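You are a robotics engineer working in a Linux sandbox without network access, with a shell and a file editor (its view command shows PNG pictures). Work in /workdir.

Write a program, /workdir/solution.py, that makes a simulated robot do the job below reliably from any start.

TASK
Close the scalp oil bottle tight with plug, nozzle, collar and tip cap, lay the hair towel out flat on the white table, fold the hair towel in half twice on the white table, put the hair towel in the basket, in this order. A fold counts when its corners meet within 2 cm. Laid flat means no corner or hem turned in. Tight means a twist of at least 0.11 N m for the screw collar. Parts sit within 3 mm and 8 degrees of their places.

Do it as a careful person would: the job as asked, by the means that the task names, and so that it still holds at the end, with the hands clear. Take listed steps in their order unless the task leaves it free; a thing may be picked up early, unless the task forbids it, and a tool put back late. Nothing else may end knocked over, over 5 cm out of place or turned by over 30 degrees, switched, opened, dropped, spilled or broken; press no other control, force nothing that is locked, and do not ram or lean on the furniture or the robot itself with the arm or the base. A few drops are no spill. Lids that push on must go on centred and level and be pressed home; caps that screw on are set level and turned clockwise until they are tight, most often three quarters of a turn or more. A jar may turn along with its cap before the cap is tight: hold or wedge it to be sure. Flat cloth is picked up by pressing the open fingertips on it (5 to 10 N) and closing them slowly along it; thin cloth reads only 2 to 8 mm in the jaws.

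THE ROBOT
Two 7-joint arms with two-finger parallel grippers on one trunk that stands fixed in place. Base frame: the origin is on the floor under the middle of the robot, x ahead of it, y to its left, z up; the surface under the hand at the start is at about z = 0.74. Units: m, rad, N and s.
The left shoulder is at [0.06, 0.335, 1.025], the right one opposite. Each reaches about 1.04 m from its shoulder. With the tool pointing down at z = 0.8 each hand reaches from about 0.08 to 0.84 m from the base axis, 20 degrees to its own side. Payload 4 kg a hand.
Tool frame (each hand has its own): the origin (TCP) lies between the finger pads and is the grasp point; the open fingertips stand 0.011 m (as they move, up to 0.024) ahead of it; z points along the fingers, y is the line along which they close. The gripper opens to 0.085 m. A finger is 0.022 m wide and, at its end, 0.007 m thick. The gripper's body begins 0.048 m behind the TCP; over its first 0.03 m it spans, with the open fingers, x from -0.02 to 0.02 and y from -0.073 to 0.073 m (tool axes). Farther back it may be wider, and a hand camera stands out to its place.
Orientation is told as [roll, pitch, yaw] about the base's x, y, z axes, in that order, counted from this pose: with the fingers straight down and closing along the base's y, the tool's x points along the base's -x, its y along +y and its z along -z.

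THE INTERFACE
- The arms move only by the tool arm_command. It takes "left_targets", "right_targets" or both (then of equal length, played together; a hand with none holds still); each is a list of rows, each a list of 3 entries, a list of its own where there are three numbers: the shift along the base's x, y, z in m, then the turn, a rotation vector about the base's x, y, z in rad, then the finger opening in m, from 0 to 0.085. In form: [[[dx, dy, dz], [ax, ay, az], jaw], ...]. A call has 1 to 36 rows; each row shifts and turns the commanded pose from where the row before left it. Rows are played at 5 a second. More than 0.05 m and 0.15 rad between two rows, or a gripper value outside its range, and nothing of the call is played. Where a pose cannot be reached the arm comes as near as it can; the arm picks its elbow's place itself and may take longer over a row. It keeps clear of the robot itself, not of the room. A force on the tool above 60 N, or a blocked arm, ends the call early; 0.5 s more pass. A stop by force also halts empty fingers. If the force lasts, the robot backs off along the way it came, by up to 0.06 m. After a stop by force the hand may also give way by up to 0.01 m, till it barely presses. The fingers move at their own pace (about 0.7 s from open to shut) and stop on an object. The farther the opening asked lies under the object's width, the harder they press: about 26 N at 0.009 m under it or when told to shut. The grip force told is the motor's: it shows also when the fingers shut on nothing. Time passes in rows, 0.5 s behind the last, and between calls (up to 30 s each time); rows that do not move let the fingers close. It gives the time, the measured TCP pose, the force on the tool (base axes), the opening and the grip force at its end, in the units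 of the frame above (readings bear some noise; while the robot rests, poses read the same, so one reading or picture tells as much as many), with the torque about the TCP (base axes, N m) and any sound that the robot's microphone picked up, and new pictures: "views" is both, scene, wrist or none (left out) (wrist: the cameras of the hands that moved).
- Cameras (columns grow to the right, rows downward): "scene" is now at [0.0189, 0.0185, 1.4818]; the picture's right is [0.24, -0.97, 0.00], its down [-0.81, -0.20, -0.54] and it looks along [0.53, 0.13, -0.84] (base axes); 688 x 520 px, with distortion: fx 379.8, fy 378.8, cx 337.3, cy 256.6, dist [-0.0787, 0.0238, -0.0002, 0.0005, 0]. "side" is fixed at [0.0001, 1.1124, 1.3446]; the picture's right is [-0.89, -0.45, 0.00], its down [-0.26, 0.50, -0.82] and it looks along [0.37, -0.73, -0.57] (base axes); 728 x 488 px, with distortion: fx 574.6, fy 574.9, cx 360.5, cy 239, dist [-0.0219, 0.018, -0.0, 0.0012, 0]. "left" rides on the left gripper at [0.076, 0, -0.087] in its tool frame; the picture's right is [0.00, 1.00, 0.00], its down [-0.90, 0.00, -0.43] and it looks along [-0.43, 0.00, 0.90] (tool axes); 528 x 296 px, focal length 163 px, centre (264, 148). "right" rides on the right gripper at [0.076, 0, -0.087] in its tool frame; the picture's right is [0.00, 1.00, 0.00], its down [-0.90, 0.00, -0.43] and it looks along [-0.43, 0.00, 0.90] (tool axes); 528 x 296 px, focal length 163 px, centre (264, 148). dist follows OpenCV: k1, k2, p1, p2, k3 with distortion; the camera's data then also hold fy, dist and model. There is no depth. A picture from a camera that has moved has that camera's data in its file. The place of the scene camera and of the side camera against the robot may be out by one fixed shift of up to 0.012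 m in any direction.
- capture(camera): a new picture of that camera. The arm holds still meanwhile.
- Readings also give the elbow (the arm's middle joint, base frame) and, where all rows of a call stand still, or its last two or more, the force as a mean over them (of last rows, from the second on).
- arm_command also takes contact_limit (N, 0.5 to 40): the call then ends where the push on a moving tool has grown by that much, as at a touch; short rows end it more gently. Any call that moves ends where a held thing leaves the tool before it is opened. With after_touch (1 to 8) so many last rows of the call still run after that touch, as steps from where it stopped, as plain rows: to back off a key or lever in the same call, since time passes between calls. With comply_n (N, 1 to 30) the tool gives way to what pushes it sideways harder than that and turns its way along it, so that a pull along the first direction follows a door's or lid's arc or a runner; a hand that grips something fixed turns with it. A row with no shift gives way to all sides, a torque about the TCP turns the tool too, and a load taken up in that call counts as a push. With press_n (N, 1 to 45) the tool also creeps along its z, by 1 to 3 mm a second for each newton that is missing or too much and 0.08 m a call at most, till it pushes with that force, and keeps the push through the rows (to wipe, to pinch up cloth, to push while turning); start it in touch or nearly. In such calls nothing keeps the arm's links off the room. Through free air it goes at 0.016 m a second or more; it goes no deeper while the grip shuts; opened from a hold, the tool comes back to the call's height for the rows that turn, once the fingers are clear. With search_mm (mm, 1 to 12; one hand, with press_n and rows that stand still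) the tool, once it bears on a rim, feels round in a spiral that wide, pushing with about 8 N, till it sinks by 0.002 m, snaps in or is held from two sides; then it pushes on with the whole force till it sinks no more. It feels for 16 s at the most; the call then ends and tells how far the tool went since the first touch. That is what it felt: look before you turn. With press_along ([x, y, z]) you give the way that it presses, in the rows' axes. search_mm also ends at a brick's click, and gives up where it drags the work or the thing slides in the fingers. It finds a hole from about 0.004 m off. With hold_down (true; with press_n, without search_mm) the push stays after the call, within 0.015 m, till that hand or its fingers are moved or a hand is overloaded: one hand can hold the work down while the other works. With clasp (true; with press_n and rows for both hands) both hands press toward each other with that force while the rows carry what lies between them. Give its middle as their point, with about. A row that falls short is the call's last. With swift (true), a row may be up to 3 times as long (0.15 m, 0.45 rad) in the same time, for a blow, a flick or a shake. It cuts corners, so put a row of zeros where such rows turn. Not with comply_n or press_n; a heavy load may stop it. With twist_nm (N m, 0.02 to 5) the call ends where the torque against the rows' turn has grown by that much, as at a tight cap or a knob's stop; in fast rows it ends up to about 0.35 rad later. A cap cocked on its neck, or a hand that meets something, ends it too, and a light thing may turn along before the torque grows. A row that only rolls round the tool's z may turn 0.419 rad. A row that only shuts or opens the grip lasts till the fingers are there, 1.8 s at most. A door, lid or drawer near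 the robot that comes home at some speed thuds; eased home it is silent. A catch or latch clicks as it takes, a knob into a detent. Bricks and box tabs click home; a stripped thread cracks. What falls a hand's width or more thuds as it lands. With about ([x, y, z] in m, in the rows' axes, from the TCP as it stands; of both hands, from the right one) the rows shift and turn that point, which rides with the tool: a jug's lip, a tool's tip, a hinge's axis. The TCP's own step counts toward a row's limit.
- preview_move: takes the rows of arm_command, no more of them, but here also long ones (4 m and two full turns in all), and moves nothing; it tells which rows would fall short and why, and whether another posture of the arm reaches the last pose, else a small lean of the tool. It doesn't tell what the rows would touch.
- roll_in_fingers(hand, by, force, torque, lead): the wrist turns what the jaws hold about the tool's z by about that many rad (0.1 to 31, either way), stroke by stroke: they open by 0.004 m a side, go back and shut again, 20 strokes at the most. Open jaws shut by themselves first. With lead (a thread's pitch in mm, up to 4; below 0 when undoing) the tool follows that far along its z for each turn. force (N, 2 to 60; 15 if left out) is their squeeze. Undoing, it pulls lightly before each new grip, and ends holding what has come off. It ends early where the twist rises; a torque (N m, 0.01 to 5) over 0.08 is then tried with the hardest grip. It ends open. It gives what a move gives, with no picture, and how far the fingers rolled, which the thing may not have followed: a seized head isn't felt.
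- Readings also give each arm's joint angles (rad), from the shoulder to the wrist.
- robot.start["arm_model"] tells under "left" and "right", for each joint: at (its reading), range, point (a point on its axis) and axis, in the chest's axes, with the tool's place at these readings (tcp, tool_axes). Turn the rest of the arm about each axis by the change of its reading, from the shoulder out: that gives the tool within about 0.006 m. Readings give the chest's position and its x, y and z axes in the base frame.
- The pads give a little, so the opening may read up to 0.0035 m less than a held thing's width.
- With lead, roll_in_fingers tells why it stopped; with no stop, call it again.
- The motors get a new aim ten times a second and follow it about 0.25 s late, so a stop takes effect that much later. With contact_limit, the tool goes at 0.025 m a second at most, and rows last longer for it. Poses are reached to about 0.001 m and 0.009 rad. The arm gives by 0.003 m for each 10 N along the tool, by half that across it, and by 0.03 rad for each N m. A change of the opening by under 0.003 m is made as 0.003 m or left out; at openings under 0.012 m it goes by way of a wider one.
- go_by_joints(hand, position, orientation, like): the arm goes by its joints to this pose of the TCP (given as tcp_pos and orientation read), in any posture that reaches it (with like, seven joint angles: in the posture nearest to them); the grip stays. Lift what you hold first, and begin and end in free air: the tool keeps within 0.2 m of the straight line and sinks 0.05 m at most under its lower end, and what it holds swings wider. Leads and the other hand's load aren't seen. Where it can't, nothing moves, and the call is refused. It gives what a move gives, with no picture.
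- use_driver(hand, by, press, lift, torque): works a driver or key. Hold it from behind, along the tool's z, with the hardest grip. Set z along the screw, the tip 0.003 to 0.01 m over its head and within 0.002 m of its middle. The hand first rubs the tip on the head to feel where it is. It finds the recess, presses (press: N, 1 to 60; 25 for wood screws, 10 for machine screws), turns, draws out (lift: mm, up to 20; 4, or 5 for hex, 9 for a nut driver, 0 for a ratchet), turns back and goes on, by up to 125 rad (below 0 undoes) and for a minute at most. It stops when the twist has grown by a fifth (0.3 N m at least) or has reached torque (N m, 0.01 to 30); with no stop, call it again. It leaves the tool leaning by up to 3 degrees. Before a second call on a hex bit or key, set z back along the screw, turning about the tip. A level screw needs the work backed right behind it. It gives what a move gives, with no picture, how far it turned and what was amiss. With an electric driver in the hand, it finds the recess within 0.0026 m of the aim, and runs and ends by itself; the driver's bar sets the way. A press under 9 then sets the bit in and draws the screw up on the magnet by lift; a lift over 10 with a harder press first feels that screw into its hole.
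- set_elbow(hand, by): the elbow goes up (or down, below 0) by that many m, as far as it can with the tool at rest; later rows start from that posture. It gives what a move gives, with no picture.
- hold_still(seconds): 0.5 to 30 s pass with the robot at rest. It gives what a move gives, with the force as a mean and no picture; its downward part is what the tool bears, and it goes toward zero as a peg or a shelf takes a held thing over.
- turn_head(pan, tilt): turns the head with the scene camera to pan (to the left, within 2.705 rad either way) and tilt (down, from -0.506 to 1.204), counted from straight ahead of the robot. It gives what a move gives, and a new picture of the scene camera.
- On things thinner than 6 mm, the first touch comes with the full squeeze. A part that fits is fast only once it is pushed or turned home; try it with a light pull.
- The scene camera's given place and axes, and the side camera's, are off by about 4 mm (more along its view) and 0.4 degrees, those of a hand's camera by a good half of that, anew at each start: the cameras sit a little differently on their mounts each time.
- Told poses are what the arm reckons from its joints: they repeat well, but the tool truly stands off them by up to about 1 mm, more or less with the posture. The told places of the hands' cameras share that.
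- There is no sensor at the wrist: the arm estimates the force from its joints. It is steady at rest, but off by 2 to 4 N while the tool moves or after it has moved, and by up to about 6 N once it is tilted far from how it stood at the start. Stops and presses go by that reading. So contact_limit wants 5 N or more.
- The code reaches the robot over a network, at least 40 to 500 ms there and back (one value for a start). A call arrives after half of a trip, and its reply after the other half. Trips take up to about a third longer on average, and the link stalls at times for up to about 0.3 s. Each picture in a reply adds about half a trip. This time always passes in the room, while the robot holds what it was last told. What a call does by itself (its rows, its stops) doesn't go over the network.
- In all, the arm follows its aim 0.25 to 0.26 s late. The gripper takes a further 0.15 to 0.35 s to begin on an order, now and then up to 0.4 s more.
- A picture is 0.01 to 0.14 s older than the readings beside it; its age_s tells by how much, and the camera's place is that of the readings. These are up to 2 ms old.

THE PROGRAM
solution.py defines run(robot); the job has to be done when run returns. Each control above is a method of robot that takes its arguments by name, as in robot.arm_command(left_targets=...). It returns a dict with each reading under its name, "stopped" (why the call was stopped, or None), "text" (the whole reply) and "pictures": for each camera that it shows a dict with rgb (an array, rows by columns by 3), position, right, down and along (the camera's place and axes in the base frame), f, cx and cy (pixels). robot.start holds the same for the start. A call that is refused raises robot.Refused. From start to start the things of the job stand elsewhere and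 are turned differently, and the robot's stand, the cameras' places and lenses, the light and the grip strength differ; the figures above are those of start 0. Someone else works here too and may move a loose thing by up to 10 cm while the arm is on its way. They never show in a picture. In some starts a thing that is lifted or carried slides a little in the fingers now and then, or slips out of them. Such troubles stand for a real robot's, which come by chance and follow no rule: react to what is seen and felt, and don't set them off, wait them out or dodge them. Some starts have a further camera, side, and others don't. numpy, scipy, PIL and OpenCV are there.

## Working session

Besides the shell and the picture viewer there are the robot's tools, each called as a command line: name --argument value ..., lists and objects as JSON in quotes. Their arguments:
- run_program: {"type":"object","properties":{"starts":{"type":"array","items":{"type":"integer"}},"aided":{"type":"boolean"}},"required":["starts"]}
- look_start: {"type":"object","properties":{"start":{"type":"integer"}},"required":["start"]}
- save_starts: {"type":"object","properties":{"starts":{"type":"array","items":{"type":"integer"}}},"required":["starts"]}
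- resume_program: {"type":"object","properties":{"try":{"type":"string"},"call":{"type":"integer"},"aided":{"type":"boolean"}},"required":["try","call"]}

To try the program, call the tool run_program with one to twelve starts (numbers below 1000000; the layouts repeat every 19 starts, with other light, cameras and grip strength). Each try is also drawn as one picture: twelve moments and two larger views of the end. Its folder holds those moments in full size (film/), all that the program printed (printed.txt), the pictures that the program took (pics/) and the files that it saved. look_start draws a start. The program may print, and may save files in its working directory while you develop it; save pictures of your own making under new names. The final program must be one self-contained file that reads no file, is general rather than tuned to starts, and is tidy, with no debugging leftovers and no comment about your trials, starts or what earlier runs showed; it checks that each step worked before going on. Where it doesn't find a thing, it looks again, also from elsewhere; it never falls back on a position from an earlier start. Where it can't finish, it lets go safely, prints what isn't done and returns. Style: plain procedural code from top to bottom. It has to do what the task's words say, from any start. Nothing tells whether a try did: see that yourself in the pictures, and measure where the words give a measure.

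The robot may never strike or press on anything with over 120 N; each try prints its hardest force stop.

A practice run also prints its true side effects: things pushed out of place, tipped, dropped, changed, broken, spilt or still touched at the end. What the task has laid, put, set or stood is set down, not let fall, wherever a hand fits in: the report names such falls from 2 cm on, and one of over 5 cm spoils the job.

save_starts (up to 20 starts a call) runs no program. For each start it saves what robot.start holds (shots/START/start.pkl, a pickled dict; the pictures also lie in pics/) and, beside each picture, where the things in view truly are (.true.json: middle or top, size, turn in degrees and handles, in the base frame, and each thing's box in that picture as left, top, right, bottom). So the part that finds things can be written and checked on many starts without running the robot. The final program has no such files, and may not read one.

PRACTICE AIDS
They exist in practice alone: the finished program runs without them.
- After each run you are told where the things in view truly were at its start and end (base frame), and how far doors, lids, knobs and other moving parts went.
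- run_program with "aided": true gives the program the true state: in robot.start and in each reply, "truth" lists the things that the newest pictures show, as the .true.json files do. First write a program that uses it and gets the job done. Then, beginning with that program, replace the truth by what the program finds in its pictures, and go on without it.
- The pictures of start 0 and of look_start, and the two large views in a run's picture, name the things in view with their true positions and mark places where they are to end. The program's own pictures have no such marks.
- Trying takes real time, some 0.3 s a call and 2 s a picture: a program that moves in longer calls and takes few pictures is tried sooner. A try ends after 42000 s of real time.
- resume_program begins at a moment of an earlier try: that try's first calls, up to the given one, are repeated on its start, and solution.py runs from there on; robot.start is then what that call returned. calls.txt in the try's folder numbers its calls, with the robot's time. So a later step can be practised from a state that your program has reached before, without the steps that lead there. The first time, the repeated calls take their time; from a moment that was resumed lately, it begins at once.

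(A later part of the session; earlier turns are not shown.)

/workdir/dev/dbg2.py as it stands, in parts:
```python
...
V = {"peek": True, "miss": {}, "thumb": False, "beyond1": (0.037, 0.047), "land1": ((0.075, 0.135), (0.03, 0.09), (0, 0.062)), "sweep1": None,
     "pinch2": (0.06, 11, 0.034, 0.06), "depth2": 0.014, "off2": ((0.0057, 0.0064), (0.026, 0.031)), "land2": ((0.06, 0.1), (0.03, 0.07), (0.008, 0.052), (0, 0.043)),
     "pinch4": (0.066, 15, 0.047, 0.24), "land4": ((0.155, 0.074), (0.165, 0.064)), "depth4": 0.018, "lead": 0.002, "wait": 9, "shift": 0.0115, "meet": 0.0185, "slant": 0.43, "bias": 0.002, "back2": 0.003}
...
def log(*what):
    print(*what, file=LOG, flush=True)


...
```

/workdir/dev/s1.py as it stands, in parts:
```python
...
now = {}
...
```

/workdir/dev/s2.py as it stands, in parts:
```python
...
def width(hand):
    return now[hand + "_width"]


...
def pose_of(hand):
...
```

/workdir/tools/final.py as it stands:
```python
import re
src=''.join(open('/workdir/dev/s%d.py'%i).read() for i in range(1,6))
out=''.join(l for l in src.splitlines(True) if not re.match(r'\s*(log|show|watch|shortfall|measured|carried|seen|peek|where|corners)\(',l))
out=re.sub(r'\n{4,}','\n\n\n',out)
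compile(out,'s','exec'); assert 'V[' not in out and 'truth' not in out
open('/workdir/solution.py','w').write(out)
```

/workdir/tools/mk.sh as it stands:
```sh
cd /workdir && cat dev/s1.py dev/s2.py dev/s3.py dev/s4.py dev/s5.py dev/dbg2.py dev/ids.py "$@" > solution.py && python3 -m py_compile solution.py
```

run_program --starts '[200,201,202,203,204,205,206,207,208,209,210,211]'

```text
start 200: the program ran to its end; ended at 624 s after 246 calls; force stops 0; side effects: none; picture: runs/061_start200/film.png
truly, at the start (base frame, m): scalp oil bottle middle [0.5, 0.528, 0.794], turned -98.0 degrees; nozzle middle [0.427, 0.508, 0.763], turned -98.0 degrees; drip plug middle [0.435, 0.566, 0.753], turned -98.0 degrees; screw collar middle [0.366, 0.519, 0.753], turned -98.0 degrees; tip cap middle [0.375, 0.574, 0.752], turned -98.0 degrees; hair towel middle [0.529, 0.214, 0.766], its own corners [[0.596, 0.286, 0.743], [0.527, 0.228, 0.743], [0.398, 0.289, 0.743], [0.573, 0.166, 0.783]], 20% lying open; white table top [0.665, 0.222, 0.74], turned 90.0 degrees; towel basket top [0.495, -0.138, 0.744], turned -90.0 degrees; small yellow tray middle [0.441, 0.537, 0.745], turned -98.0 degrees; yellow t-shirt middle [0.722, 0.483, 0.772], its own corners (two of the hem, then the upper outer ends) [[0.801, 0.488, 0.741], [0.729, 0.479, 0.741], [0.673, 0.581, 0.741], [0.777, 0.406, 0.741]], the middle of its top edge [0.638, 0.506, 0.745], 21% lying open; basket middle [0.495, -0.138, 0.762], turned -90.0 degrees
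truly, at the end (base frame, m): scalp oil bottle middle [0.499, 0.529, 0.794], turned -100.0 degrees; nozzle middle [0.498, 0.529, 0.865], turned -169.0 degrees; drip plug middle [0.499, 0.529, 0.844], turned -156.0 degrees; screw collar middle [0.499, 0.529, 0.843], turned 67.0 degrees; tip cap middle [0.498, 0.529, 0.883], turned -97.0 degrees; hair towel middle [0.504, -0.153, 0.759], its own corners [[0.387, -0.064, 0.755], [0.388, -0.064, 0.749], [0.518, -0.299, 0.786], [0.381, -0.094, 0.763]], 31% lying open; white table top [0.665, 0.222, 0.74], turned 90.0 degrees; towel basket top [0.495, -0.138, 0.744], turned -90.0 degrees; basket middle [0.495, -0.138, 0.762], turned -90.0 degrees; mini blender base middle [0.739, -0.053, 0.782], turned -90.0 degrees; brush cushion middle [0.584, -0.497, 0.746], turned -5.0 degrees
The left arm keeps its posture: it found no way there; nothing moved
The left arm keeps its posture: it found no way there; nothing moved
The left arm keeps its posture: it found no way there; nothing moved
The left arm keeps its posture: it found no way there; nothing moved
The left arm keeps its posture: it found no way there; nothing moved
The left arm keeps its posture: it found no way there; nothing moved
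The left arm keeps its posture: it found no way there; nothing moved
The left arm keeps its posture: it found no way there; nothing moved
Not done: lay the towel out flat, fold it twice, put it in the basket.

start 201: the program ran to its end; ended at 73 s after 38 calls; force stops 0; side effects: none; picture: runs/061_start201/film.png
truly, at the start (base frame, m): scalp oil bottle middle [0.508, 0.348, 0.794], turned -103.0 degrees; nozzle middle [0.433, 0.334, 0.763], turned -103.0 degrees; drip plug middle [0.445, 0.39, 0.753], turned -103.0 degrees; screw collar middle [0.373, 0.349, 0.753], turned -103.0 degrees; tip cap middle [0.387, 0.403, 0.752], turned -103.0 degrees; hair towel middle [0.529, 0.064, 0.766], its own corners [[0.596, 0.136, 0.743], [0.527, 0.078, 0.743], [0.398, 0.139, 0.743], [0.573, 0.016, 0.783]], 20% lying open; white table top [0.665, 0.072, 0.74], turned 90.0 degrees; towel basket top [0.495, -0.288, 0.744], turned -90.0 degrees; small yellow tray middle [0.449, 0.361, 0.745], turned -103.0 degrees; basket middle [0.495, -0.288, 0.762], turned -90.0 degrees
truly, at the end (base frame, m): scalp oil bottle middle [0.392, 0.239, 0.79], turned -83.0 degrees; nozzle middle [0.433, 0.334, 0.763], turned -103.0 degrees; drip plug middle [0.445, 0.39, 0.753], turned -103.0 degrees; screw collar middle [0.373, 0.349, 0.753], turned -103.0 degrees; tip cap middle [0.387, 0.403, 0.752], turned -103.0 degrees; hair towel middle [0.529, 0.064, 0.766], its own corners [[0.596, 0.136, 0.743], [0.527, 0.078, 0.743], [0.398, 0.139, 0.743], [0.573, 0.016, 0.783]], 20% lying open; white table top [0.665, 0.072, 0.74], turned 90.0 degrees; towel basket top [0.495, -0.288, 0.744], turned -90.0 degrees; small yellow tray middle [0.449, 0.361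, 0.745], turned -103.0 degrees; yellow t-shirt middle [0.722, 0.333, 0.772], its own corners (two of the hem, then the upper outer ends) [[0.801, 0.337, 0.741], [0.729, 0.329, 0.741], [0.673, 0.431, 0.741], [0.777, 0.256, 0.741]], the middle of its top edge [0.638, 0.356, 0.745], 21% lying open
Not done: close the bottle, lay the towel out flat, fold it twice, put it in the basket.

start 202: the program ran to its end; ended at 545 s after 161 calls; force stops 0; side effects: none; picture: runs/061_start202/film.png
truly, at the start (base frame, m): scalp oil bottle middle [0.51, 0.457, 0.794], turned -82.0 degrees; nozzle middle [0.445, 0.418, 0.763], turned -82.0 degrees; drip plug middle [0.437, 0.475, 0.753], turned -82.0 degrees; screw collar middle [0.383, 0.411, 0.753], turned -82.0 degrees; tip cap middle [0.378, 0.467, 0.752], turned -82.0 degrees; hair towel middle [0.529, 0.114, 0.766], its own corners [[0.596, 0.186, 0.743], [0.527, 0.128, 0.743], [0.398, 0.189, 0.743], [0.573, 0.066, 0.783]], 20% lying open; white table top [0.665, 0.122, 0.74], turned 90.0 degrees; towel basket top [0.486, -0.233, 0.744], turned -91.0 degrees; small yellow tray middle [0.451, 0.449, 0.745], turned -82.0 degrees; basket middle [0.486, -0.233, 0.762], turned -91.0 degrees
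truly, at the end (base frame, m): scalp oil bottle middle [0.509, 0.455, 0.794], turned -83.0 degrees; nozzle middle [0.508, 0.455, 0.865], turned -165.0 degrees; drip plug middle [0.509, 0.455, 0.844], turned 106.0 degrees; screw collar middle [0.509, 0.455, 0.843], turned -162.0 degrees; tip cap middle [0.508, 0.455, 0.883], turned -75.0 degrees; hair towel middle [0.484, -0.229, 0.756], its own corners [[0.377, -0.159, 0.758], [0.38, -0.156, 0.753], [0.378, -0.173, 0.747], [0.375, -0.171, 0.764]], 26% lying open; white table top [0.665, 0.122, 0.74], turned 90.0 degrees; towel basket top [0.486, -0.233, 0.744], turned -91.0 degrees; small yellow tray middle [0.451, 0.449, 0.745], turned -82.0 degrees; basket middle [0.486, -0.233, 0.762], turned -91.0 degrees; yellow t-shirt middle [0.722, 0.383, 0.772], its own corners (two of the hem, then the upper outer ends) [[0.801, 0.387, 0.741], [0.729, 0.379, 0.741], [0.673, 0.481, 0.741], [0.777, 0.306, 0.741]], the middle of its top edge [0.638, 0.406, 0.745], 21% lying open; mini blender base middle [0.739, -0.153, 0.782], turned -90.0 degrees
The job is done.

start 203: the program ran to its end; ended at 546 s after 167 calls; force stops 0; side effects: none; picture: runs/061_start203/film.png
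truly, at the start (base frame, m): scalp oil bottle middle [0.514, 0.553, 0.794], turned -80.0 degrees; nozzle middle [0.451, 0.511, 0.763], turned -80.0 degrees; drip plug middle [0.44, 0.568, 0.753], turned -80.0 degrees; screw collar middle [0.389, 0.502, 0.753], turned -80.0 degrees; tip cap middle [0.381, 0.557, 0.752], turned -80.0 degrees; hair towel middle [0.529, 0.214, 0.766], its own corners [[0.596, 0.286, 0.743], [0.527, 0.228, 0.743], [0.398, 0.289, 0.743], [0.573, 0.166, 0.783]], 20% lying open; white table top [0.665, 0.222, 0.74], turned 90.0 degrees; towel basket top [0.484, -0.136, 0.744], turned -91.0 degrees; small yellow tray middle [0.455, 0.542, 0.745], turned -80.0 degrees; basket middle [0.484, -0.136, 0.762], turned -91.0 degrees; mini blender base middle [0.739, -0.053, 0.782], turned -90.0 degrees
truly, at the end (base frame, m): scalp oil bottle middle [0.512, 0.553, 0.794], turned -78.0 degrees; nozzle middle [0.512, 0.553, 0.865], turned -167.0 degrees; drip plug middle [0.512, 0.553, 0.844], turned 110.0 degrees; screw collar middle [0.512, 0.553, 0.843], turned -159.0 degrees; tip cap middle [0.512, 0.553, 0.883], turned -76.0 degrees; hair towel middle [0.478, -0.129, 0.756], its own corners [[0.377, -0.053, 0.757], [0.38, -0.05, 0.748], [0.371, -0.066, 0.747], [0.378, -0.053, 0.763]], 26% lying open; white table top [0.665, 0.222, 0.74], turned 90.0 degrees; towel basket top [0.484, -0.136, 0.744], turned -91.0 degrees; small yellow tray middle [0.455, 0.542, 0.745], turned -80.0 degrees; basket middle [0.484, -0.136, 0.762], turned -91.0 degrees; yellow t-shirt middle [0.722, 0.481, 0.77], its own corners (two of the hem, then the upper outer ends) [[0.801, 0.487, 0.741], [0.729, 0.479, 0.741], [0.673, 0.581, 0.741], [0.777, 0.406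, 0.741]], the middle of its top edge [0.638, 0.506, 0.745], 20% lying open; mini blender base middle [0.739, -0.053, 0.782], turned -90.0 degrees
The job is done.

start 204: the program ran to its end; ended at 587 s after 162 calls; force stops 0; side effects: none; picture: runs/061_start204/film.png
truly, at the start (base frame, m): scalp oil bottle middle [0.639, 0.533, 0.794], turned -86.0 degrees; nozzle middle [0.572, 0.498, 0.763], turned -86.0 degrees; drip plug middle [0.567, 0.556, 0.753], turned -86.0 degrees; screw collar middle [0.51, 0.495, 0.753], turned -86.0 degrees; tip cap middle [0.508, 0.551, 0.752], turned -86.0 degrees; hair towel middle [0.629, 0.214, 0.766], its own corners [[0.696, 0.286, 0.743], [0.627, 0.228, 0.743], [0.498, 0.289, 0.743], [0.673, 0.166, 0.783]], 20% lying open; white table top [0.765, 0.222, 0.74], turned 90.0 degrees; towel basket top [0.595, -0.138, 0.744], turned -90.0 degrees; small yellow tray middle [0.579, 0.528, 0.745], turned -86.0 degrees; basket middle [0.595, -0.138, 0.762], turned -90.0 degrees
truly, at the end (base frame, m): scalp oil bottle middle [0.64, 0.533, 0.794], turned -86.0 degrees; nozzle middle [0.64, 0.533, 0.865], turned -172.0 degrees; drip plug middle [0.64, 0.533, 0.844], turned 103.0 degrees; screw collar middle [0.64, 0.533, 0.843], turned -165.0 degrees; tip cap middle [0.64, 0.533, 0.883], turned -86.0 degrees; hair towel middle [0.599, -0.146, 0.756], its own corners [[0.5, -0.066, 0.756], [0.499, -0.067, 0.751], [0.5, -0.078, 0.747], [0.495, -0.078, 0.768]], 27% lying open; white table top [0.765, 0.222, 0.74], turned 90.0 degrees; towel basket top [0.595, -0.138, 0.744], turned -90.0 degrees; small yellow tray middle [0.58, 0.528, 0.745], turned -86.0 degrees; basket middle [0.595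, -0.138, 0.762], turned -90.0 degrees; mini blender base middle [0.839, -0.053, 0.782], turned -90.0 degrees; yellow t-shirt middle [0.822, 0.483, 0.772], its own corners (two of the hem, then the upper outer ends) [[0.901, 0.488, 0.741], [0.829, 0.479, 0.741], [0.773, 0.581, 0.741], [0.877, 0.406, 0.741]], the middle of its top edge [0.738, 0.506, 0.745], 21% lying open
The job is done.

start 205: the program ran to its end; ended at 540 s after 169 calls; force stops 0; side effects: none; picture: runs/061_start205/film.png
truly, at the start (base frame, m): scalp oil bottle middle [0.548, 0.555, 0.794], turned -101.0 degrees; nozzle middle [0.474, 0.54, 0.763], turned -101.0 degrees; drip plug middle [0.485, 0.597, 0.753], turned -101.0 degrees; screw collar middle [0.413, 0.554, 0.753], turned -101.0 degrees; tip cap middle [0.427, 0.609, 0.752], turned -101.0 degrees; hair towel middle [0.529, 0.264, 0.766], its own corners [[0.596, 0.336, 0.743], [0.527, 0.278, 0.743], [0.398, 0.339, 0.743], [0.573, 0.216, 0.783]], 20% lying open; white table top [0.665, 0.272, 0.74], turned 90.0 degrees; towel basket top [0.495, -0.088, 0.744], turned -90.0 degrees; basket middle [0.495, -0.088, 0.762], turned -90.0 degrees; small yellow tray middle [0.49, 0.567, 0.745], turned -101.0 degrees
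truly, at the end (base frame, m): scalp oil bottle middle [0.548, 0.556, 0.794], turned -101.0 degrees; nozzle middle [0.548, 0.556, 0.865], turned -170.0 degrees; drip plug middle [0.548, 0.556, 0.844], turned 24.0 degrees; screw collar middle [0.548, 0.556, 0.843], turned -127.0 degrees; tip cap middle [0.548, 0.556, 0.883], turned -101.0 degrees; hair towel middle [0.49, -0.102, 0.756], its own corners [[0.39, -0.015, 0.754], [0.393, -0.024, 0.751], [0.39, -0.035, 0.747], [0.389, -0.028, 0.77]], 27% lying open; white table top [0.665, 0.272, 0.74], turned 90.0 degrees; towel basket top [0.495, -0.088, 0.744], turned -90.0 degrees; small yellow tray middle [0.49, 0.567, 0.745], turned -101.0 degrees; basket middle [0.495, -0.088, 0.762], turned -90.0 degrees; yellow t-shirt middle [0.722, 0.533, 0.772], its own corners (two of the hem, then the upper outer ends) [[0.801, 0.537, 0.741], [0.729, 0.529, 0.741], [0.673, 0.631, 0.741], [0.777, 0.456, 0.741]], the middle of its top edge [0.638, 0.556, 0.745], 21% lying open; mini blender base middle [0.739, -0.003, 0.782], turned -90.0 degrees
The job is done.

start 206: the program ran to its end; ended at 539 s after 163 calls; force stops 0; side effects: none; picture: runs/061_start206/film.png
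truly, at the start (base frame, m): scalp oil bottle middle [0.516, 0.475, 0.794], turned -85.0 degrees; nozzle middle [0.449, 0.439, 0.763], turned -85.0 degrees; drip plug middle [0.444, 0.497, 0.753], turned -85.0 degrees; screw collar middle [0.387, 0.435, 0.753], turned -85.0 degrees; tip cap middle [0.384, 0.491, 0.752], turned -85.0 degrees; hair towel middle [0.529, 0.164, 0.766], its own corners [[0.596, 0.236, 0.743], [0.527, 0.178, 0.743], [0.398, 0.239, 0.743], [0.573, 0.116, 0.783]], 20% lying open; white table top [0.665, 0.172, 0.74], turned 90.0 degrees; towel basket top [0.495, -0.188, 0.744], turned -90.0 degrees; small yellow tray middle [0.456, 0.47, 0.745], turned -85.0 degrees; basket middle [0.495, -0.188, 0.762], turned -90.0 degrees
truly, at the end (base frame, m): scalp oil bottle middle [0.515, 0.476, 0.794], turned -83.0 degrees; nozzle middle [0.515, 0.475, 0.865], turned -175.0 degrees; drip plug middle [0.515, 0.476, 0.844], turned -163.0 degrees; screw collar middle [0.515, 0.476, 0.843], turned -163.0 degrees; tip cap middle [0.515, 0.475, 0.883], turned -84.0 degrees; hair towel middle [0.496, -0.181, 0.755], its own corners [[0.384, -0.117, 0.758], [0.385, -0.115, 0.752], [0.386, -0.126, 0.747], [0.385, -0.134, 0.768]], 27% lying open; white table top [0.665, 0.172, 0.74], turned 90.0 degrees; towel basket top [0.495, -0.188, 0.744], turned -90.0 degrees; small yellow tray middle [0.456, 0.47, 0.745], turned -85.0 degrees; basket middle [0.495, -0.188, 0.762], turned -90.0 degrees; yellow t-shirt middle [0.722, 0.433, 0.772], its own corners (two of the hem, then the upper outer ends) [[0.801, 0.437, 0.741], [0.729, 0.429, 0.741], [0.673, 0.531, 0.741], [0.777, 0.356, 0.741]], the middle of its top edge [0.638, 0.456, 0.745], 21% lying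 open; mini blender base middle [0.739, -0.103, 0.782], turned -90.0 degrees
The job is done.

start 207: the program ran to its end; ended at 549 s after 164 calls; force stops 0; side effects: none; picture: runs/061_start207/film.png
truly, at the start (base frame, m): scalp oil bottle middle [0.613, 0.529, 0.794], turned -92.0 degrees; nozzle middle [0.543, 0.501, 0.763], turned -92.0 degrees; drip plug middle [0.544, 0.559, 0.753], turned -92.0 degrees; screw collar middle [0.481, 0.505, 0.753], turned -92.0 degrees; tip cap middle [0.484, 0.561, 0.752], turned -92.0 degrees; hair towel middle [0.629, 0.214, 0.766], its own corners [[0.696, 0.286, 0.743], [0.627, 0.228, 0.743], [0.498, 0.289, 0.743], [0.673, 0.166, 0.783]], 20% lying open; white table top [0.765, 0.222, 0.74], turned 90.0 degrees; towel basket top [0.595, -0.138, 0.744], turned -90.0 degrees; small yellow tray middle [0.553, 0.531, 0.745], turned -92.0 degrees; basket middle [0.595, -0.138, 0.762], turned -90.0 degrees; yellow t-shirt middle [0.822, 0.483, 0.772], its own corners (two of the hem, then the upper outer ends) [[0.901, 0.488, 0.741], [0.829, 0.479, 0.741], [0.773, 0.581, 0.741], [0.877, 0.406, 0.741]], the middle of its top edge [0.738, 0.506, 0.745], 21% lying open
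truly, at the end (base frame, m): scalp oil bottle middle [0.614, 0.531, 0.794], turned -90.0 degrees; nozzle middle [0.613, 0.531, 0.865], turned -170.0 degrees; drip plug middle [0.614, 0.531, 0.844], turned 17.0 degrees; screw collar middle [0.614, 0.531, 0.843], turned -170.0 degrees; tip cap middle [0.613, 0.531, 0.883], turned -92.0 degrees; hair towel middle [0.598, -0.146, 0.756], its own corners [[0.494, -0.077, 0.752], [0.497, -0.077, 0.747], [0.496, -0.093, 0.747], [0.491, -0.083, 0.775]], 27% lying open; white table top [0.765, 0.222, 0.74], turned 90.0 degrees; towel basket top [0.595, -0.138, 0.744], turned -90.0 degrees; small yellow tray middle [0.553, 0.531, 0.745], turned -92.0 degrees; basket middle [0.595, -0.138, 0.762], turned -90.0 degrees; mini blender base middle [0.839, -0.053, 0.782], turned -90.0 degrees; yellow t-shirt middle [0.822, 0.483, 0.772], its own corners (two of the hem, then the upper outer ends) [[0.901, 0.488, 0.741], [0.829, 0.479, 0.741], [0.773, 0.581, 0.741], [0.877, 0.406, 0.741]], the middle of its top edge [0.738, 0.506, 0.745], 21% lying open
The job is done.

start 208: the program ran to its end; ended at 614 s after 193 calls; force stops 0; side effects: none; picture: runs/061_start208/film.png
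truly, at the start (base frame, m): scalp oil bottle middle [0.552, 0.437, 0.794], turned -80.0 degrees; nozzle middle [0.488, 0.395, 0.763], turned -80.0 degrees; drip plug middle [0.478, 0.452, 0.753], turned -80.0 degrees; screw collar middle [0.427, 0.386, 0.753], turned -80.0 degrees; tip cap middle [0.419, 0.441, 0.752], turned -80.0 degrees; hair towel middle [0.529, 0.114, 0.766], its own corners [[0.596, 0.186, 0.743], [0.527, 0.128, 0.743], [0.398, 0.189, 0.743], [0.573, 0.066, 0.783]], 20% lying open; white table top [0.665, 0.122, 0.74], turned 90.0 degrees; towel basket top [0.495, -0.238, 0.744], turned -90.0 degrees; small yellow tray middle [0.493, 0.426, 0.745], turned -80.0 degrees; yellow t-shirt middle [0.722, 0.383, 0.772], its own corners (two of the hem, then the upper outer ends) [[0.801, 0.387, 0.741], [0.729, 0.379, 0.741], [0.673, 0.481, 0.741], [0.777, 0.306, 0.741]], the middle of its top edge [0.638, 0.406, 0.745], 21% lying open; basket middle [0.495, -0.238, 0.762], turned -90.0 degrees
truly, at the end (base frame, m): scalp oil bottle middle [0.55, 0.438, 0.794], turned -81.0 degrees; nozzle middle [0.549, 0.438, 0.865], turned -167.0 degrees; drip plug middle [0.55, 0.438, 0.844], turned -161.0 degrees; screw collar middle [0.55, 0.438, 0.843], turned -133.0 degrees; tip cap middle [0.549, 0.438, 0.883], turned -79.0 degrees; hair towel middle [0.495, -0.251, 0.757], its own corners [[0.407, -0.165, 0.762], [0.405, -0.158, 0.749], [0.4, -0.17, 0.747], [0.4, -0.175, 0.764]], 27% lying open; white table top [0.665, 0.122, 0.74], turned 90.0 degrees; towel basket top [0.495, -0.238, 0.744], turned -90.0 degrees; small yellow tray middle [0.493, 0.426, 0.745], turned -80.0 degrees; basket middle [0.495, -0.238, 0.762], turned -90.0 degrees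; yellow t-shirt middle [0.722, 0.383, 0.772], its own corners (two of the hem, then the upper outer ends) [[0.801, 0.387, 0.741], [0.729, 0.379, 0.741], [0.673, 0.481, 0.741], [0.777, 0.306, 0.741]], the middle of its top edge [0.638, 0.406, 0.745], 21% lying open; mini blender base middle [0.739, -0.153, 0.782], turned -90.0 degrees
The job is done.

start 209: the program ran to its end; ended at 562 s after 174 calls; force stops 0; side effects: none; picture: runs/061_start209/film.png
truly, at the start (base frame, m): scalp oil bottle middle [0.564, 0.478, 0.794], turned -93.0 degrees; nozzle middle [0.492, 0.452, 0.763], turned -93.0 degrees; drip plug middle [0.496, 0.51, 0.753], turned -93.0 degrees; screw collar middle [0.43, 0.457, 0.753], turned -93.0 degrees; tip cap middle [0.436, 0.513, 0.752], turned -93.0 degrees; hair towel middle [0.529, 0.164, 0.766], its own corners [[0.596, 0.236, 0.743], [0.527, 0.178, 0.743], [0.398, 0.239, 0.743], [0.573, 0.116, 0.783]], 20% lying open; white table top [0.665, 0.172, 0.74], turned 90.0 degrees; towel basket top [0.495, -0.188, 0.744], turned -90.0 degrees; small yellow tray middle [0.504, 0.481, 0.745], turned -93.0 degrees; basket middle [0.495, -0.188, 0.762], turned -90.0 degrees; yellow t-shirt middle [0.722, 0.433, 0.772], its own corners (two of the hem, then the upper outer ends) [[0.801, 0.438, 0.741], [0.729, 0.429, 0.741], [0.673, 0.531, 0.741], [0.777, 0.356, 0.741]], the middle of its top edge [0.638, 0.456, 0.745], 21% lying open
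truly, at the end (base frame, m): scalp oil bottle middle [0.566, 0.479, 0.794], turned -94.0 degrees; nozzle middle [0.566, 0.479, 0.865], turned -174.0 degrees; drip plug middle [0.566, 0.479, 0.844], turned 107.0 degrees; screw collar middle [0.566, 0.479, 0.843], turned 35.0 degrees; tip cap middle [0.566, 0.479, 0.883], turned -94.0 degrees; hair towel middle [0.501, -0.198, 0.757], its own corners [[0.406, -0.114, 0.758], [0.407, -0.113, 0.747], [0.413, -0.124, 0.747], [0.403, -0.125, 0.766]], 26% lying open; white table top [0.665, 0.172, 0.74], turned 90.0 degrees; towel basket top [0.495, -0.188, 0.744], turned -90.0 degrees; small yellow tray middle [0.504, 0.481, 0.745], turned -93.0 degrees; basket middle [0.495, -0.188, 0.762], turned -90.0 degrees; yellow t-shirt middle [0.722, 0.433, 0.772], its own corners (two of the hem, then the upper outer ends) [[0.801, 0.438, 0.741], [0.729, 0.429, 0.741], [0.673, 0.531, 0.741], [0.777, 0.356, 0.741]], the middle of its top edge [0.638, 0.456, 0.745], 21% lying open; mini blender base middle [0.739, -0.103, 0.782], turned -90.0 degrees
The job is done.

start 210: the program ran to its end; ended at 521 s after 164 calls; force stops 0; side effects: none; picture: runs/061_start210/film.png
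truly, at the start (base frame, m): scalp oil bottle middle [0.496, 0.366, 0.794], turned -94.0 degrees; nozzle middle [0.424, 0.341, 0.763], turned -94.0 degrees; drip plug middle [0.428, 0.399, 0.753], turned -94.0 degrees; screw collar middle [0.362, 0.348, 0.753], turned -94.0 degrees; tip cap middle [0.368, 0.403, 0.752], turned -94.0 degrees; hair towel middle [0.529, 0.064, 0.766], its own corners [[0.596, 0.136, 0.743], [0.527, 0.078, 0.743], [0.398, 0.139, 0.743], [0.573, 0.016, 0.783]], 20% lying open; white table top [0.665, 0.072, 0.74], turned 90.0 degrees; towel basket top [0.495, -0.288, 0.744], turned -90.0 degrees; small yellow tray middle [0.436, 0.371, 0.745], turned -94.0 degrees; basket middle [0.495, -0.288, 0.762], turned -90.0 degrees; yellow t-shirt middle [0.722, 0.333, 0.772], its own corners (two of the hem, then the upper outer ends) [[0.801, 0.337, 0.741], [0.729, 0.329, 0.741], [0.673, 0.431, 0.741], [0.777, 0.256, 0.741]], the middle of its top edge [0.638, 0.356, 0.745], 21% lying open
truly, at the end (base frame, m): scalp oil bottle middle [0.495, 0.367, 0.794], turned -93.0 degrees; nozzle middle [0.495, 0.367, 0.865], turned -163.0 degrees; drip plug middle [0.495, 0.367, 0.844], turned -162.0 degrees; screw collar middle [0.495, 0.367, 0.843], turned 116.0 degrees; tip cap middle [0.495, 0.367, 0.883], turned -94.0 degrees; hair towel middle [0.495, -0.291, 0.755], its own corners [[0.399, -0.211, 0.755], [0.398, -0.211, 0.749], [0.39, -0.22, 0.747], [0.395, -0.222, 0.769]], 27% lying open; white table top [0.665, 0.072, 0.74], turned 90.0 degrees; towel basket top [0.495, -0.288, 0.744], turned -90.0 degrees; small yellow tray middle [0.436, 0.371, 0.745], turned -94.0 degrees; basket middle [0.495, -0.288, 0.762], turned -90.0 degrees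; yellow t-shirt middle [0.723, 0.329, 0.77], its own corners (two of the hem, then the upper outer ends) [[0.801, 0.337, 0.741], [0.729, 0.329, 0.741], [0.673, 0.431, 0.741], [0.777, 0.256, 0.741]], the middle of its top edge [0.638, 0.356, 0.745], 20% lying open; mini blender base middle [0.739, -0.203, 0.782], turned -90.0 degrees
The job is done.

start 211: the program ran to its end; ended at 593 s after 170 calls; force stops 0; side effects: none; picture: runs/061_start211/film.png
truly, at the start (base frame, m): scalp oil bottle middle [0.469, 0.514, 0.794], turned -94.0 degrees; nozzle middle [0.397, 0.489, 0.763], turned -94.0 degrees; drip plug middle [0.401, 0.547, 0.753], turned -94.0 degrees; screw collar middle [0.336, 0.495, 0.753], turned -94.0 degrees; tip cap middle [0.341, 0.551, 0.752], turned -94.0 degrees; hair towel middle [0.479, 0.214, 0.766], its own corners [[0.546, 0.286, 0.743], [0.477, 0.228, 0.743], [0.348, 0.289, 0.743], [0.523, 0.166, 0.783]], 20% lying open; white table top [0.615, 0.222, 0.74], turned 90.0 degrees; towel basket top [0.445, -0.138, 0.744], turned -90.0 degrees; basket middle [0.445, -0.138, 0.762], turned -90.0 degrees; small yellow tray middle [0.409, 0.518, 0.745], turned -94.0 degrees; mini blender base middle [0.689, -0.053, 0.782], turned -90.0 degrees
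truly, at the end (base frame, m): scalp oil bottle middle [0.467, 0.516, 0.794], turned -95.0 degrees; nozzle middle [0.467, 0.515, 0.865], turned 175.0 degrees; drip plug middle [0.467, 0.516, 0.844], turned -95.0 degrees; screw collar middle [0.467, 0.516, 0.843], turned -154.0 degrees; tip cap middle [0.467, 0.515, 0.883], turned -93.0 degrees; hair towel middle [0.448, -0.138, 0.755], its own corners [[0.349, -0.058, 0.76], [0.345, -0.058, 0.747], [0.356, -0.067, 0.747], [0.338, -0.081, 0.763]], 27% lying open; white table top [0.615, 0.222, 0.74], turned 90.0 degrees; towel basket top [0.445, -0.138, 0.744], turned -90.0 degrees; small yellow tray middle [0.409, 0.518, 0.745], turned -94.0 degrees; yellow t-shirt middle [0.672, 0.483, 0.772], its own corners (two of the hem, then the upper outer ends) [[0.751, 0.487, 0.741], [0.679, 0.479, 0.741], [0.623, 0.581, 0.741], [0.727, 0.406, 0.741]], the middle of its top edge [0.588, 0.506, 0.745], 21% lying open; basket middle [0.445, -0.138, 0.762], turned -90.0 degrees; mini blender base middle [0.689, -0.053, 0.782], turned -90.0 degrees
The job is done.
```

```bash
cd /workdir; cp solution.py dev/solution_061.py; cat runs/061_start201/calls.txt | tr '\n' ';' | cut -c1-900; echo; ls runs/061_start201/pics/*.png | xargs -n1 basename | tr '\n' ' '; cat runs/061_start201/pics/0*_left.json | head -c 600; ls runs/061_start201
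```

```text
1 5.9 s arm_command;2 9.9 s arm_command;3 14.5 s arm_command;4 17.0 s arm_command;5 17.9 s arm_command;6 20.0 s arm_command;7 21.1 s arm_command;8 24.6 s arm_command;9 25.6 s arm_command;10 27.1 s arm_command;11 28.5 s arm_command;12 30.2 s arm_command;13 31.8 s arm_command;14 37.4 s arm_command;15 38.3 s arm_command;16 41.2 s arm_command;17 42.9 s arm_command;18 45.0 s arm_command;19 46.0 s arm_command;20 47.0 s arm_command;21 48.0 s arm_command;22 49.7 s arm_command;23 50.6 s arm_command;24 52.3 s arm_command;25 54.6 s arm_command;26 56.4 s arm_command;27 57.5 s arm_command;28 58.4 s arm_command;29 60.1 s arm_command;30 61.0 s arm_command;31 62.7 s arm_command;32 64.8 s arm_command;33 66.6 s arm_command;34 67.7 s arm_command;35 69.3 s arm_command;36 70.6 s arm_command;37 71.6 s arm_command;38 72.7 s arm_command;

000_left.png 000_right.png 000_scene.png 000_side.png 001_left.png 001_right.png 003_left.png 004_left.png 017_left.png 021_left.png 027_left.png 028_left.png 031_left.png 037_left.png 040_left.png {"position": [0.334, 0.4334, 1.195], "right": [-0.0001, 1.0, 0.0011], "down": [0.9027, -0.0003, 0.4302], "along": [0.4302, 0.0011, -0.9027], "f": 163.0, "cx": 264.0, "cy": 148.0, "age_s": 0.103}{"position": [0.5743, 0.2798, 1.2475], "right": [0.0028, -1.0, -0.0017], "down": [-0.9015, -0.0033, 0.4328], "along": [-0.4328, 0.0003, -0.9015], "f": 163.0, "cx": 264.0, "cy": 148.0, "age_s": 0.107}{"position": [0.4831, 0.3617, 1.0467], "right": [-0.0047, -1.0, 0.0004], "down": [-0.9052, 0.0045, 0.4251], "along": [-0.4251, 0.0016, -0.9052], "f": 163.0, "cx": 264.0, "cy": 148.0, "age_s": 0.086}{"positiocalls.txt
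film
film.png
pics
printed.txt
solution.py
```

View /workdir/runs/061_start201/film.png

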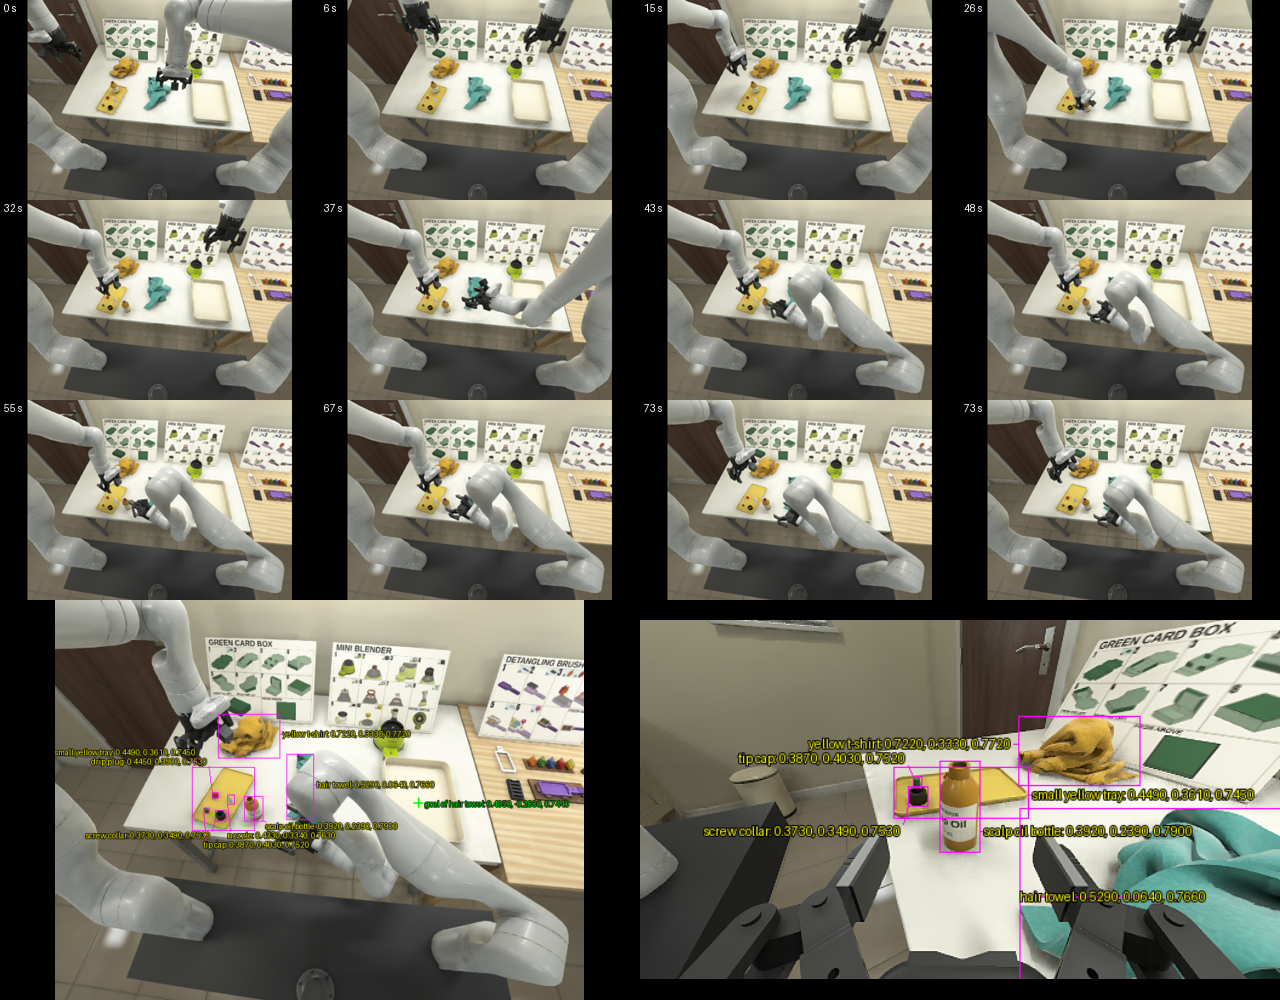

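```bash
cd /workdir && cat > dev/ry.py <<'E'


_note = note


def note(reply):
    out = _note(reply)
    log("call", now["clock"], now.get("stopped"), "R", pose_of("right").round(3).tolist(), now["right_joint angles"], "elbow", now["right_elbow"], "w", width("right"), "| L", now["left_joint angles"])
    if now["clock"] > V.get("until", 1e9):
        V["until"] = 1e9
        raise TimeoutError
    return out


_job = do_job


def do_job(robot):
    V.update(peek=False, until=50)
    try:
        return _job(robot)
    except TimeoutError:
        return 0
E
sh tools/mk.sh dev/ry.py; cat runs/061_start200/calls.txt | awk '{print $1, $2, $4}' | tr '\n' ';' | sed 's/arm_command/a/g' | cut -c1-2600
```

```text
1 5.8 a;2 10.4 a;3 15.3 a;4 17.5 a;5 18.3 a;6 20.1 a;7 21.3 a;8 24.7 a;9 25.4 a;10 26.8 a;11 28.2 a;12 29.7 a;13 31.1 a;14 37.9 a;15 38.9 a;16 40.5 a;17 42.8 a;18 43.5 a;19 46.5 a;20 48.3 a;21 49.1 a;22 50.4 a;23 51.4 a;24 55.0 a;25 55.7 a;26 57.4 a;27 58.6 a;28 60.8 a;29 62.4 a;30 63.7 a;31 65.2 a;32 68.4 a;33 70.2 a;34 71.0 a;35 72.3 a;36 73.3 a;37 77.0 a;38 77.8 a;39 79.6 a;40 80.7 a;41 82.7 a;42 83.7 a;43 85.0 a;44 91.6 a;45 93.4 a;46 94.2 a;47 96.0 a;48 97.0 a;49 103.9 a;50 104.7 a;51 108.3 a;52 109.5 a;53 178.7 roll_in_fingers;54 179.4 a;55 180.6 a;56 183.1 a;57 185.6 a;58 187.4 a;59 188.1 a;60 189.5 a;61 190.4 a;62 193.4 a;63 194.1 a;64 195.7 a;65 196.8 a;66 199.0 a;67 201.0 a;68 201.8 a;69 203.2 a;70 204.7 a;71 210.0 a;72 215.2 a;73 217.0 a;74 217.7 a;75 219.4 a;76 220.3 a;77 224.0 a;78 224.7 a;79 226.2 a;80 227.3 a;81 228.5 a;82 232.0 a;83 237.0 a;84 238.6 a;85 247.2 a;86 248.1 a;87 254.4 a;88 256.1 a;89 263.9 a;90 267.4 a;91 268.8 a;92 270.1 a;93 277.3 a;94 280.1 a;95 281.7 a;96 286.2 a;97 287.2 a;98 292.4 a;99 294.9 a;100 301.0 a;101 302.6 a;102 304.1 a;103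 307.2 a;104 310.4 a;105 312.0 a;106 316.9 a;107 317.9 a;108 323.7 a;109 325.4 a;110 333.2 a;111 335.3 a;112 337.9 a;113 340.1 a;114 343.2 a;115 346.6 a;116 349.4 set_elbow;117 353.3 a;118 354.9 a;119 360.2 a;120 361.2 a;121 364.8 a;122 366.6 a;123 373.3 a;124 374.8 a;125 377.1 a;126 381.2 a;127 384.9 set_elbow;128 388.8 a;129 392.4 a;130 394.1 a;131 402.2 a;132 403.3 a;133 408.2 a;134 409.9 a;135 417.7 a;136 419.1 a;137 423.3 a;138 424.9 a;139 426.2 a;140 429.5 a;141 434.8 a;142 437.1 a;143 442.3 a;144 443.8 a;145 446.3 a;146 450.1 a;147 454.0 a;148 455.5 a;149 460.4 a;150 462.5 a;151 466.1 a;152 470.6 a;153 472.0 a;154 478.0 a;155 479.1 a;156 485.3 a;157 487.0 a;158 493.3 a;159 495.9 a;160 497.2 a;161 500.6 a;162 502.6 a;163 506.0 a;164 507.7 a;165 511.7 a;166 512.5 a;167 513.4 a;168 514.2 a;169 519.0 go_by_joints;170 519.7 a;171 525.0 a;172 525.8 a;173 528.4 a;174 529.6 a;175 530.5 a;176 531.8 a;177 532.6 a;178 533.4 a;179 534.7 a;180 535.5 a;181 536.9 a;182 537.7 a;183 538.6 a;184 539.9 a;185 540.7 a;186 542.1 a;187 542.9 a;188 543.6 a;189 544.9 a;190 545.8 a;191 547.1 a;192 547.9 a;193 548.7 a;194 549.9 a;195 550.8 a;196 552.2 a;197 552.9 a;198 553.7 a;199 555.0 a;200 555.8 a;201 557.2 a;202 558.0 a;203 558.7 a;204 560.0 a;205 560.9 a;206 562.2 a;207 563.0 a;208 563.8 a;209 565.0 a;210 565.9 a;211 567.3 a;212 568.1 a;213 568.8 a;214 570.1 a;215 576.3 go_by_joints;216 577.1 a;217 582.4 a;218 583.1 a;219 583.9 a;220 584.6 a;221 591.5 go_by_joints;222 592.3 a;223 595.3 a;224 596.0 a;225 59
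```

run_program --starts '[201]' --aided true

```text
start 201: the program ran to its end; ended at 54 s after 21 calls; force stops 0; side effects: towel basket is still touched; picture: runs/062_start201/film.png
truly, at the start (base frame, m): scalp oil bottle middle [0.508, 0.348, 0.794], turned -103.0 degrees; nozzle middle [0.433, 0.334, 0.763], turned -103.0 degrees; drip plug middle [0.445, 0.39, 0.753], turned -103.0 degrees; screw collar middle [0.373, 0.349, 0.753], turned -103.0 degrees; tip cap middle [0.387, 0.403, 0.752], turned -103.0 degrees; hair towel middle [0.529, 0.064, 0.766], its own corners [[0.596, 0.136, 0.743], [0.527, 0.078, 0.743], [0.398, 0.139, 0.743], [0.573, 0.016, 0.783]], 20% lying open; white table top [0.665, 0.072, 0.74], turned 90.0 degrees; towel basket top [0.495, -0.288, 0.744], turned -90.0 degrees; small yellow tray middle [0.449, 0.361, 0.745], turned -103.0 degrees; basket middle [0.495, -0.288, 0.762], turned -90.0 degrees
truly, at the end (base frame, m): scalp oil bottle middle [0.377, 0.24, 0.79], turned -102.0 degrees; nozzle middle [0.433, 0.334, 0.763], turned -103.0 degrees; drip plug middle [0.445, 0.39, 0.753], turned -103.0 degrees; screw collar middle [0.373, 0.349, 0.753], turned -103.0 degrees; tip cap middle [0.387, 0.403, 0.752], turned -103.0 degrees; hair towel middle [0.529, 0.064, 0.766], its own corners [[0.596, 0.136, 0.743], [0.527, 0.078, 0.743], [0.398, 0.139, 0.743], [0.573, 0.016, 0.783]], 20% lying open; white table top [0.665, 0.072, 0.74], turned 90.0 degrees; small yellow tray middle [0.449, 0.361, 0.745], turned -103.0 degrees; yellow t-shirt middle [0.722, 0.333, 0.772], its own corners (two of the hem, then the upper outer ends) [[0.801, 0.337, 0.741], [0.729, 0.329, 0.741], [0.673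, 0.431, 0.741], [0.777, 0.256, 0.741]], the middle of its top edge [0.638, 0.356, 0.745], 21% lying open
Not done: close the bottle, lay the towel out flat, fold it twice, put it in the basket.
```

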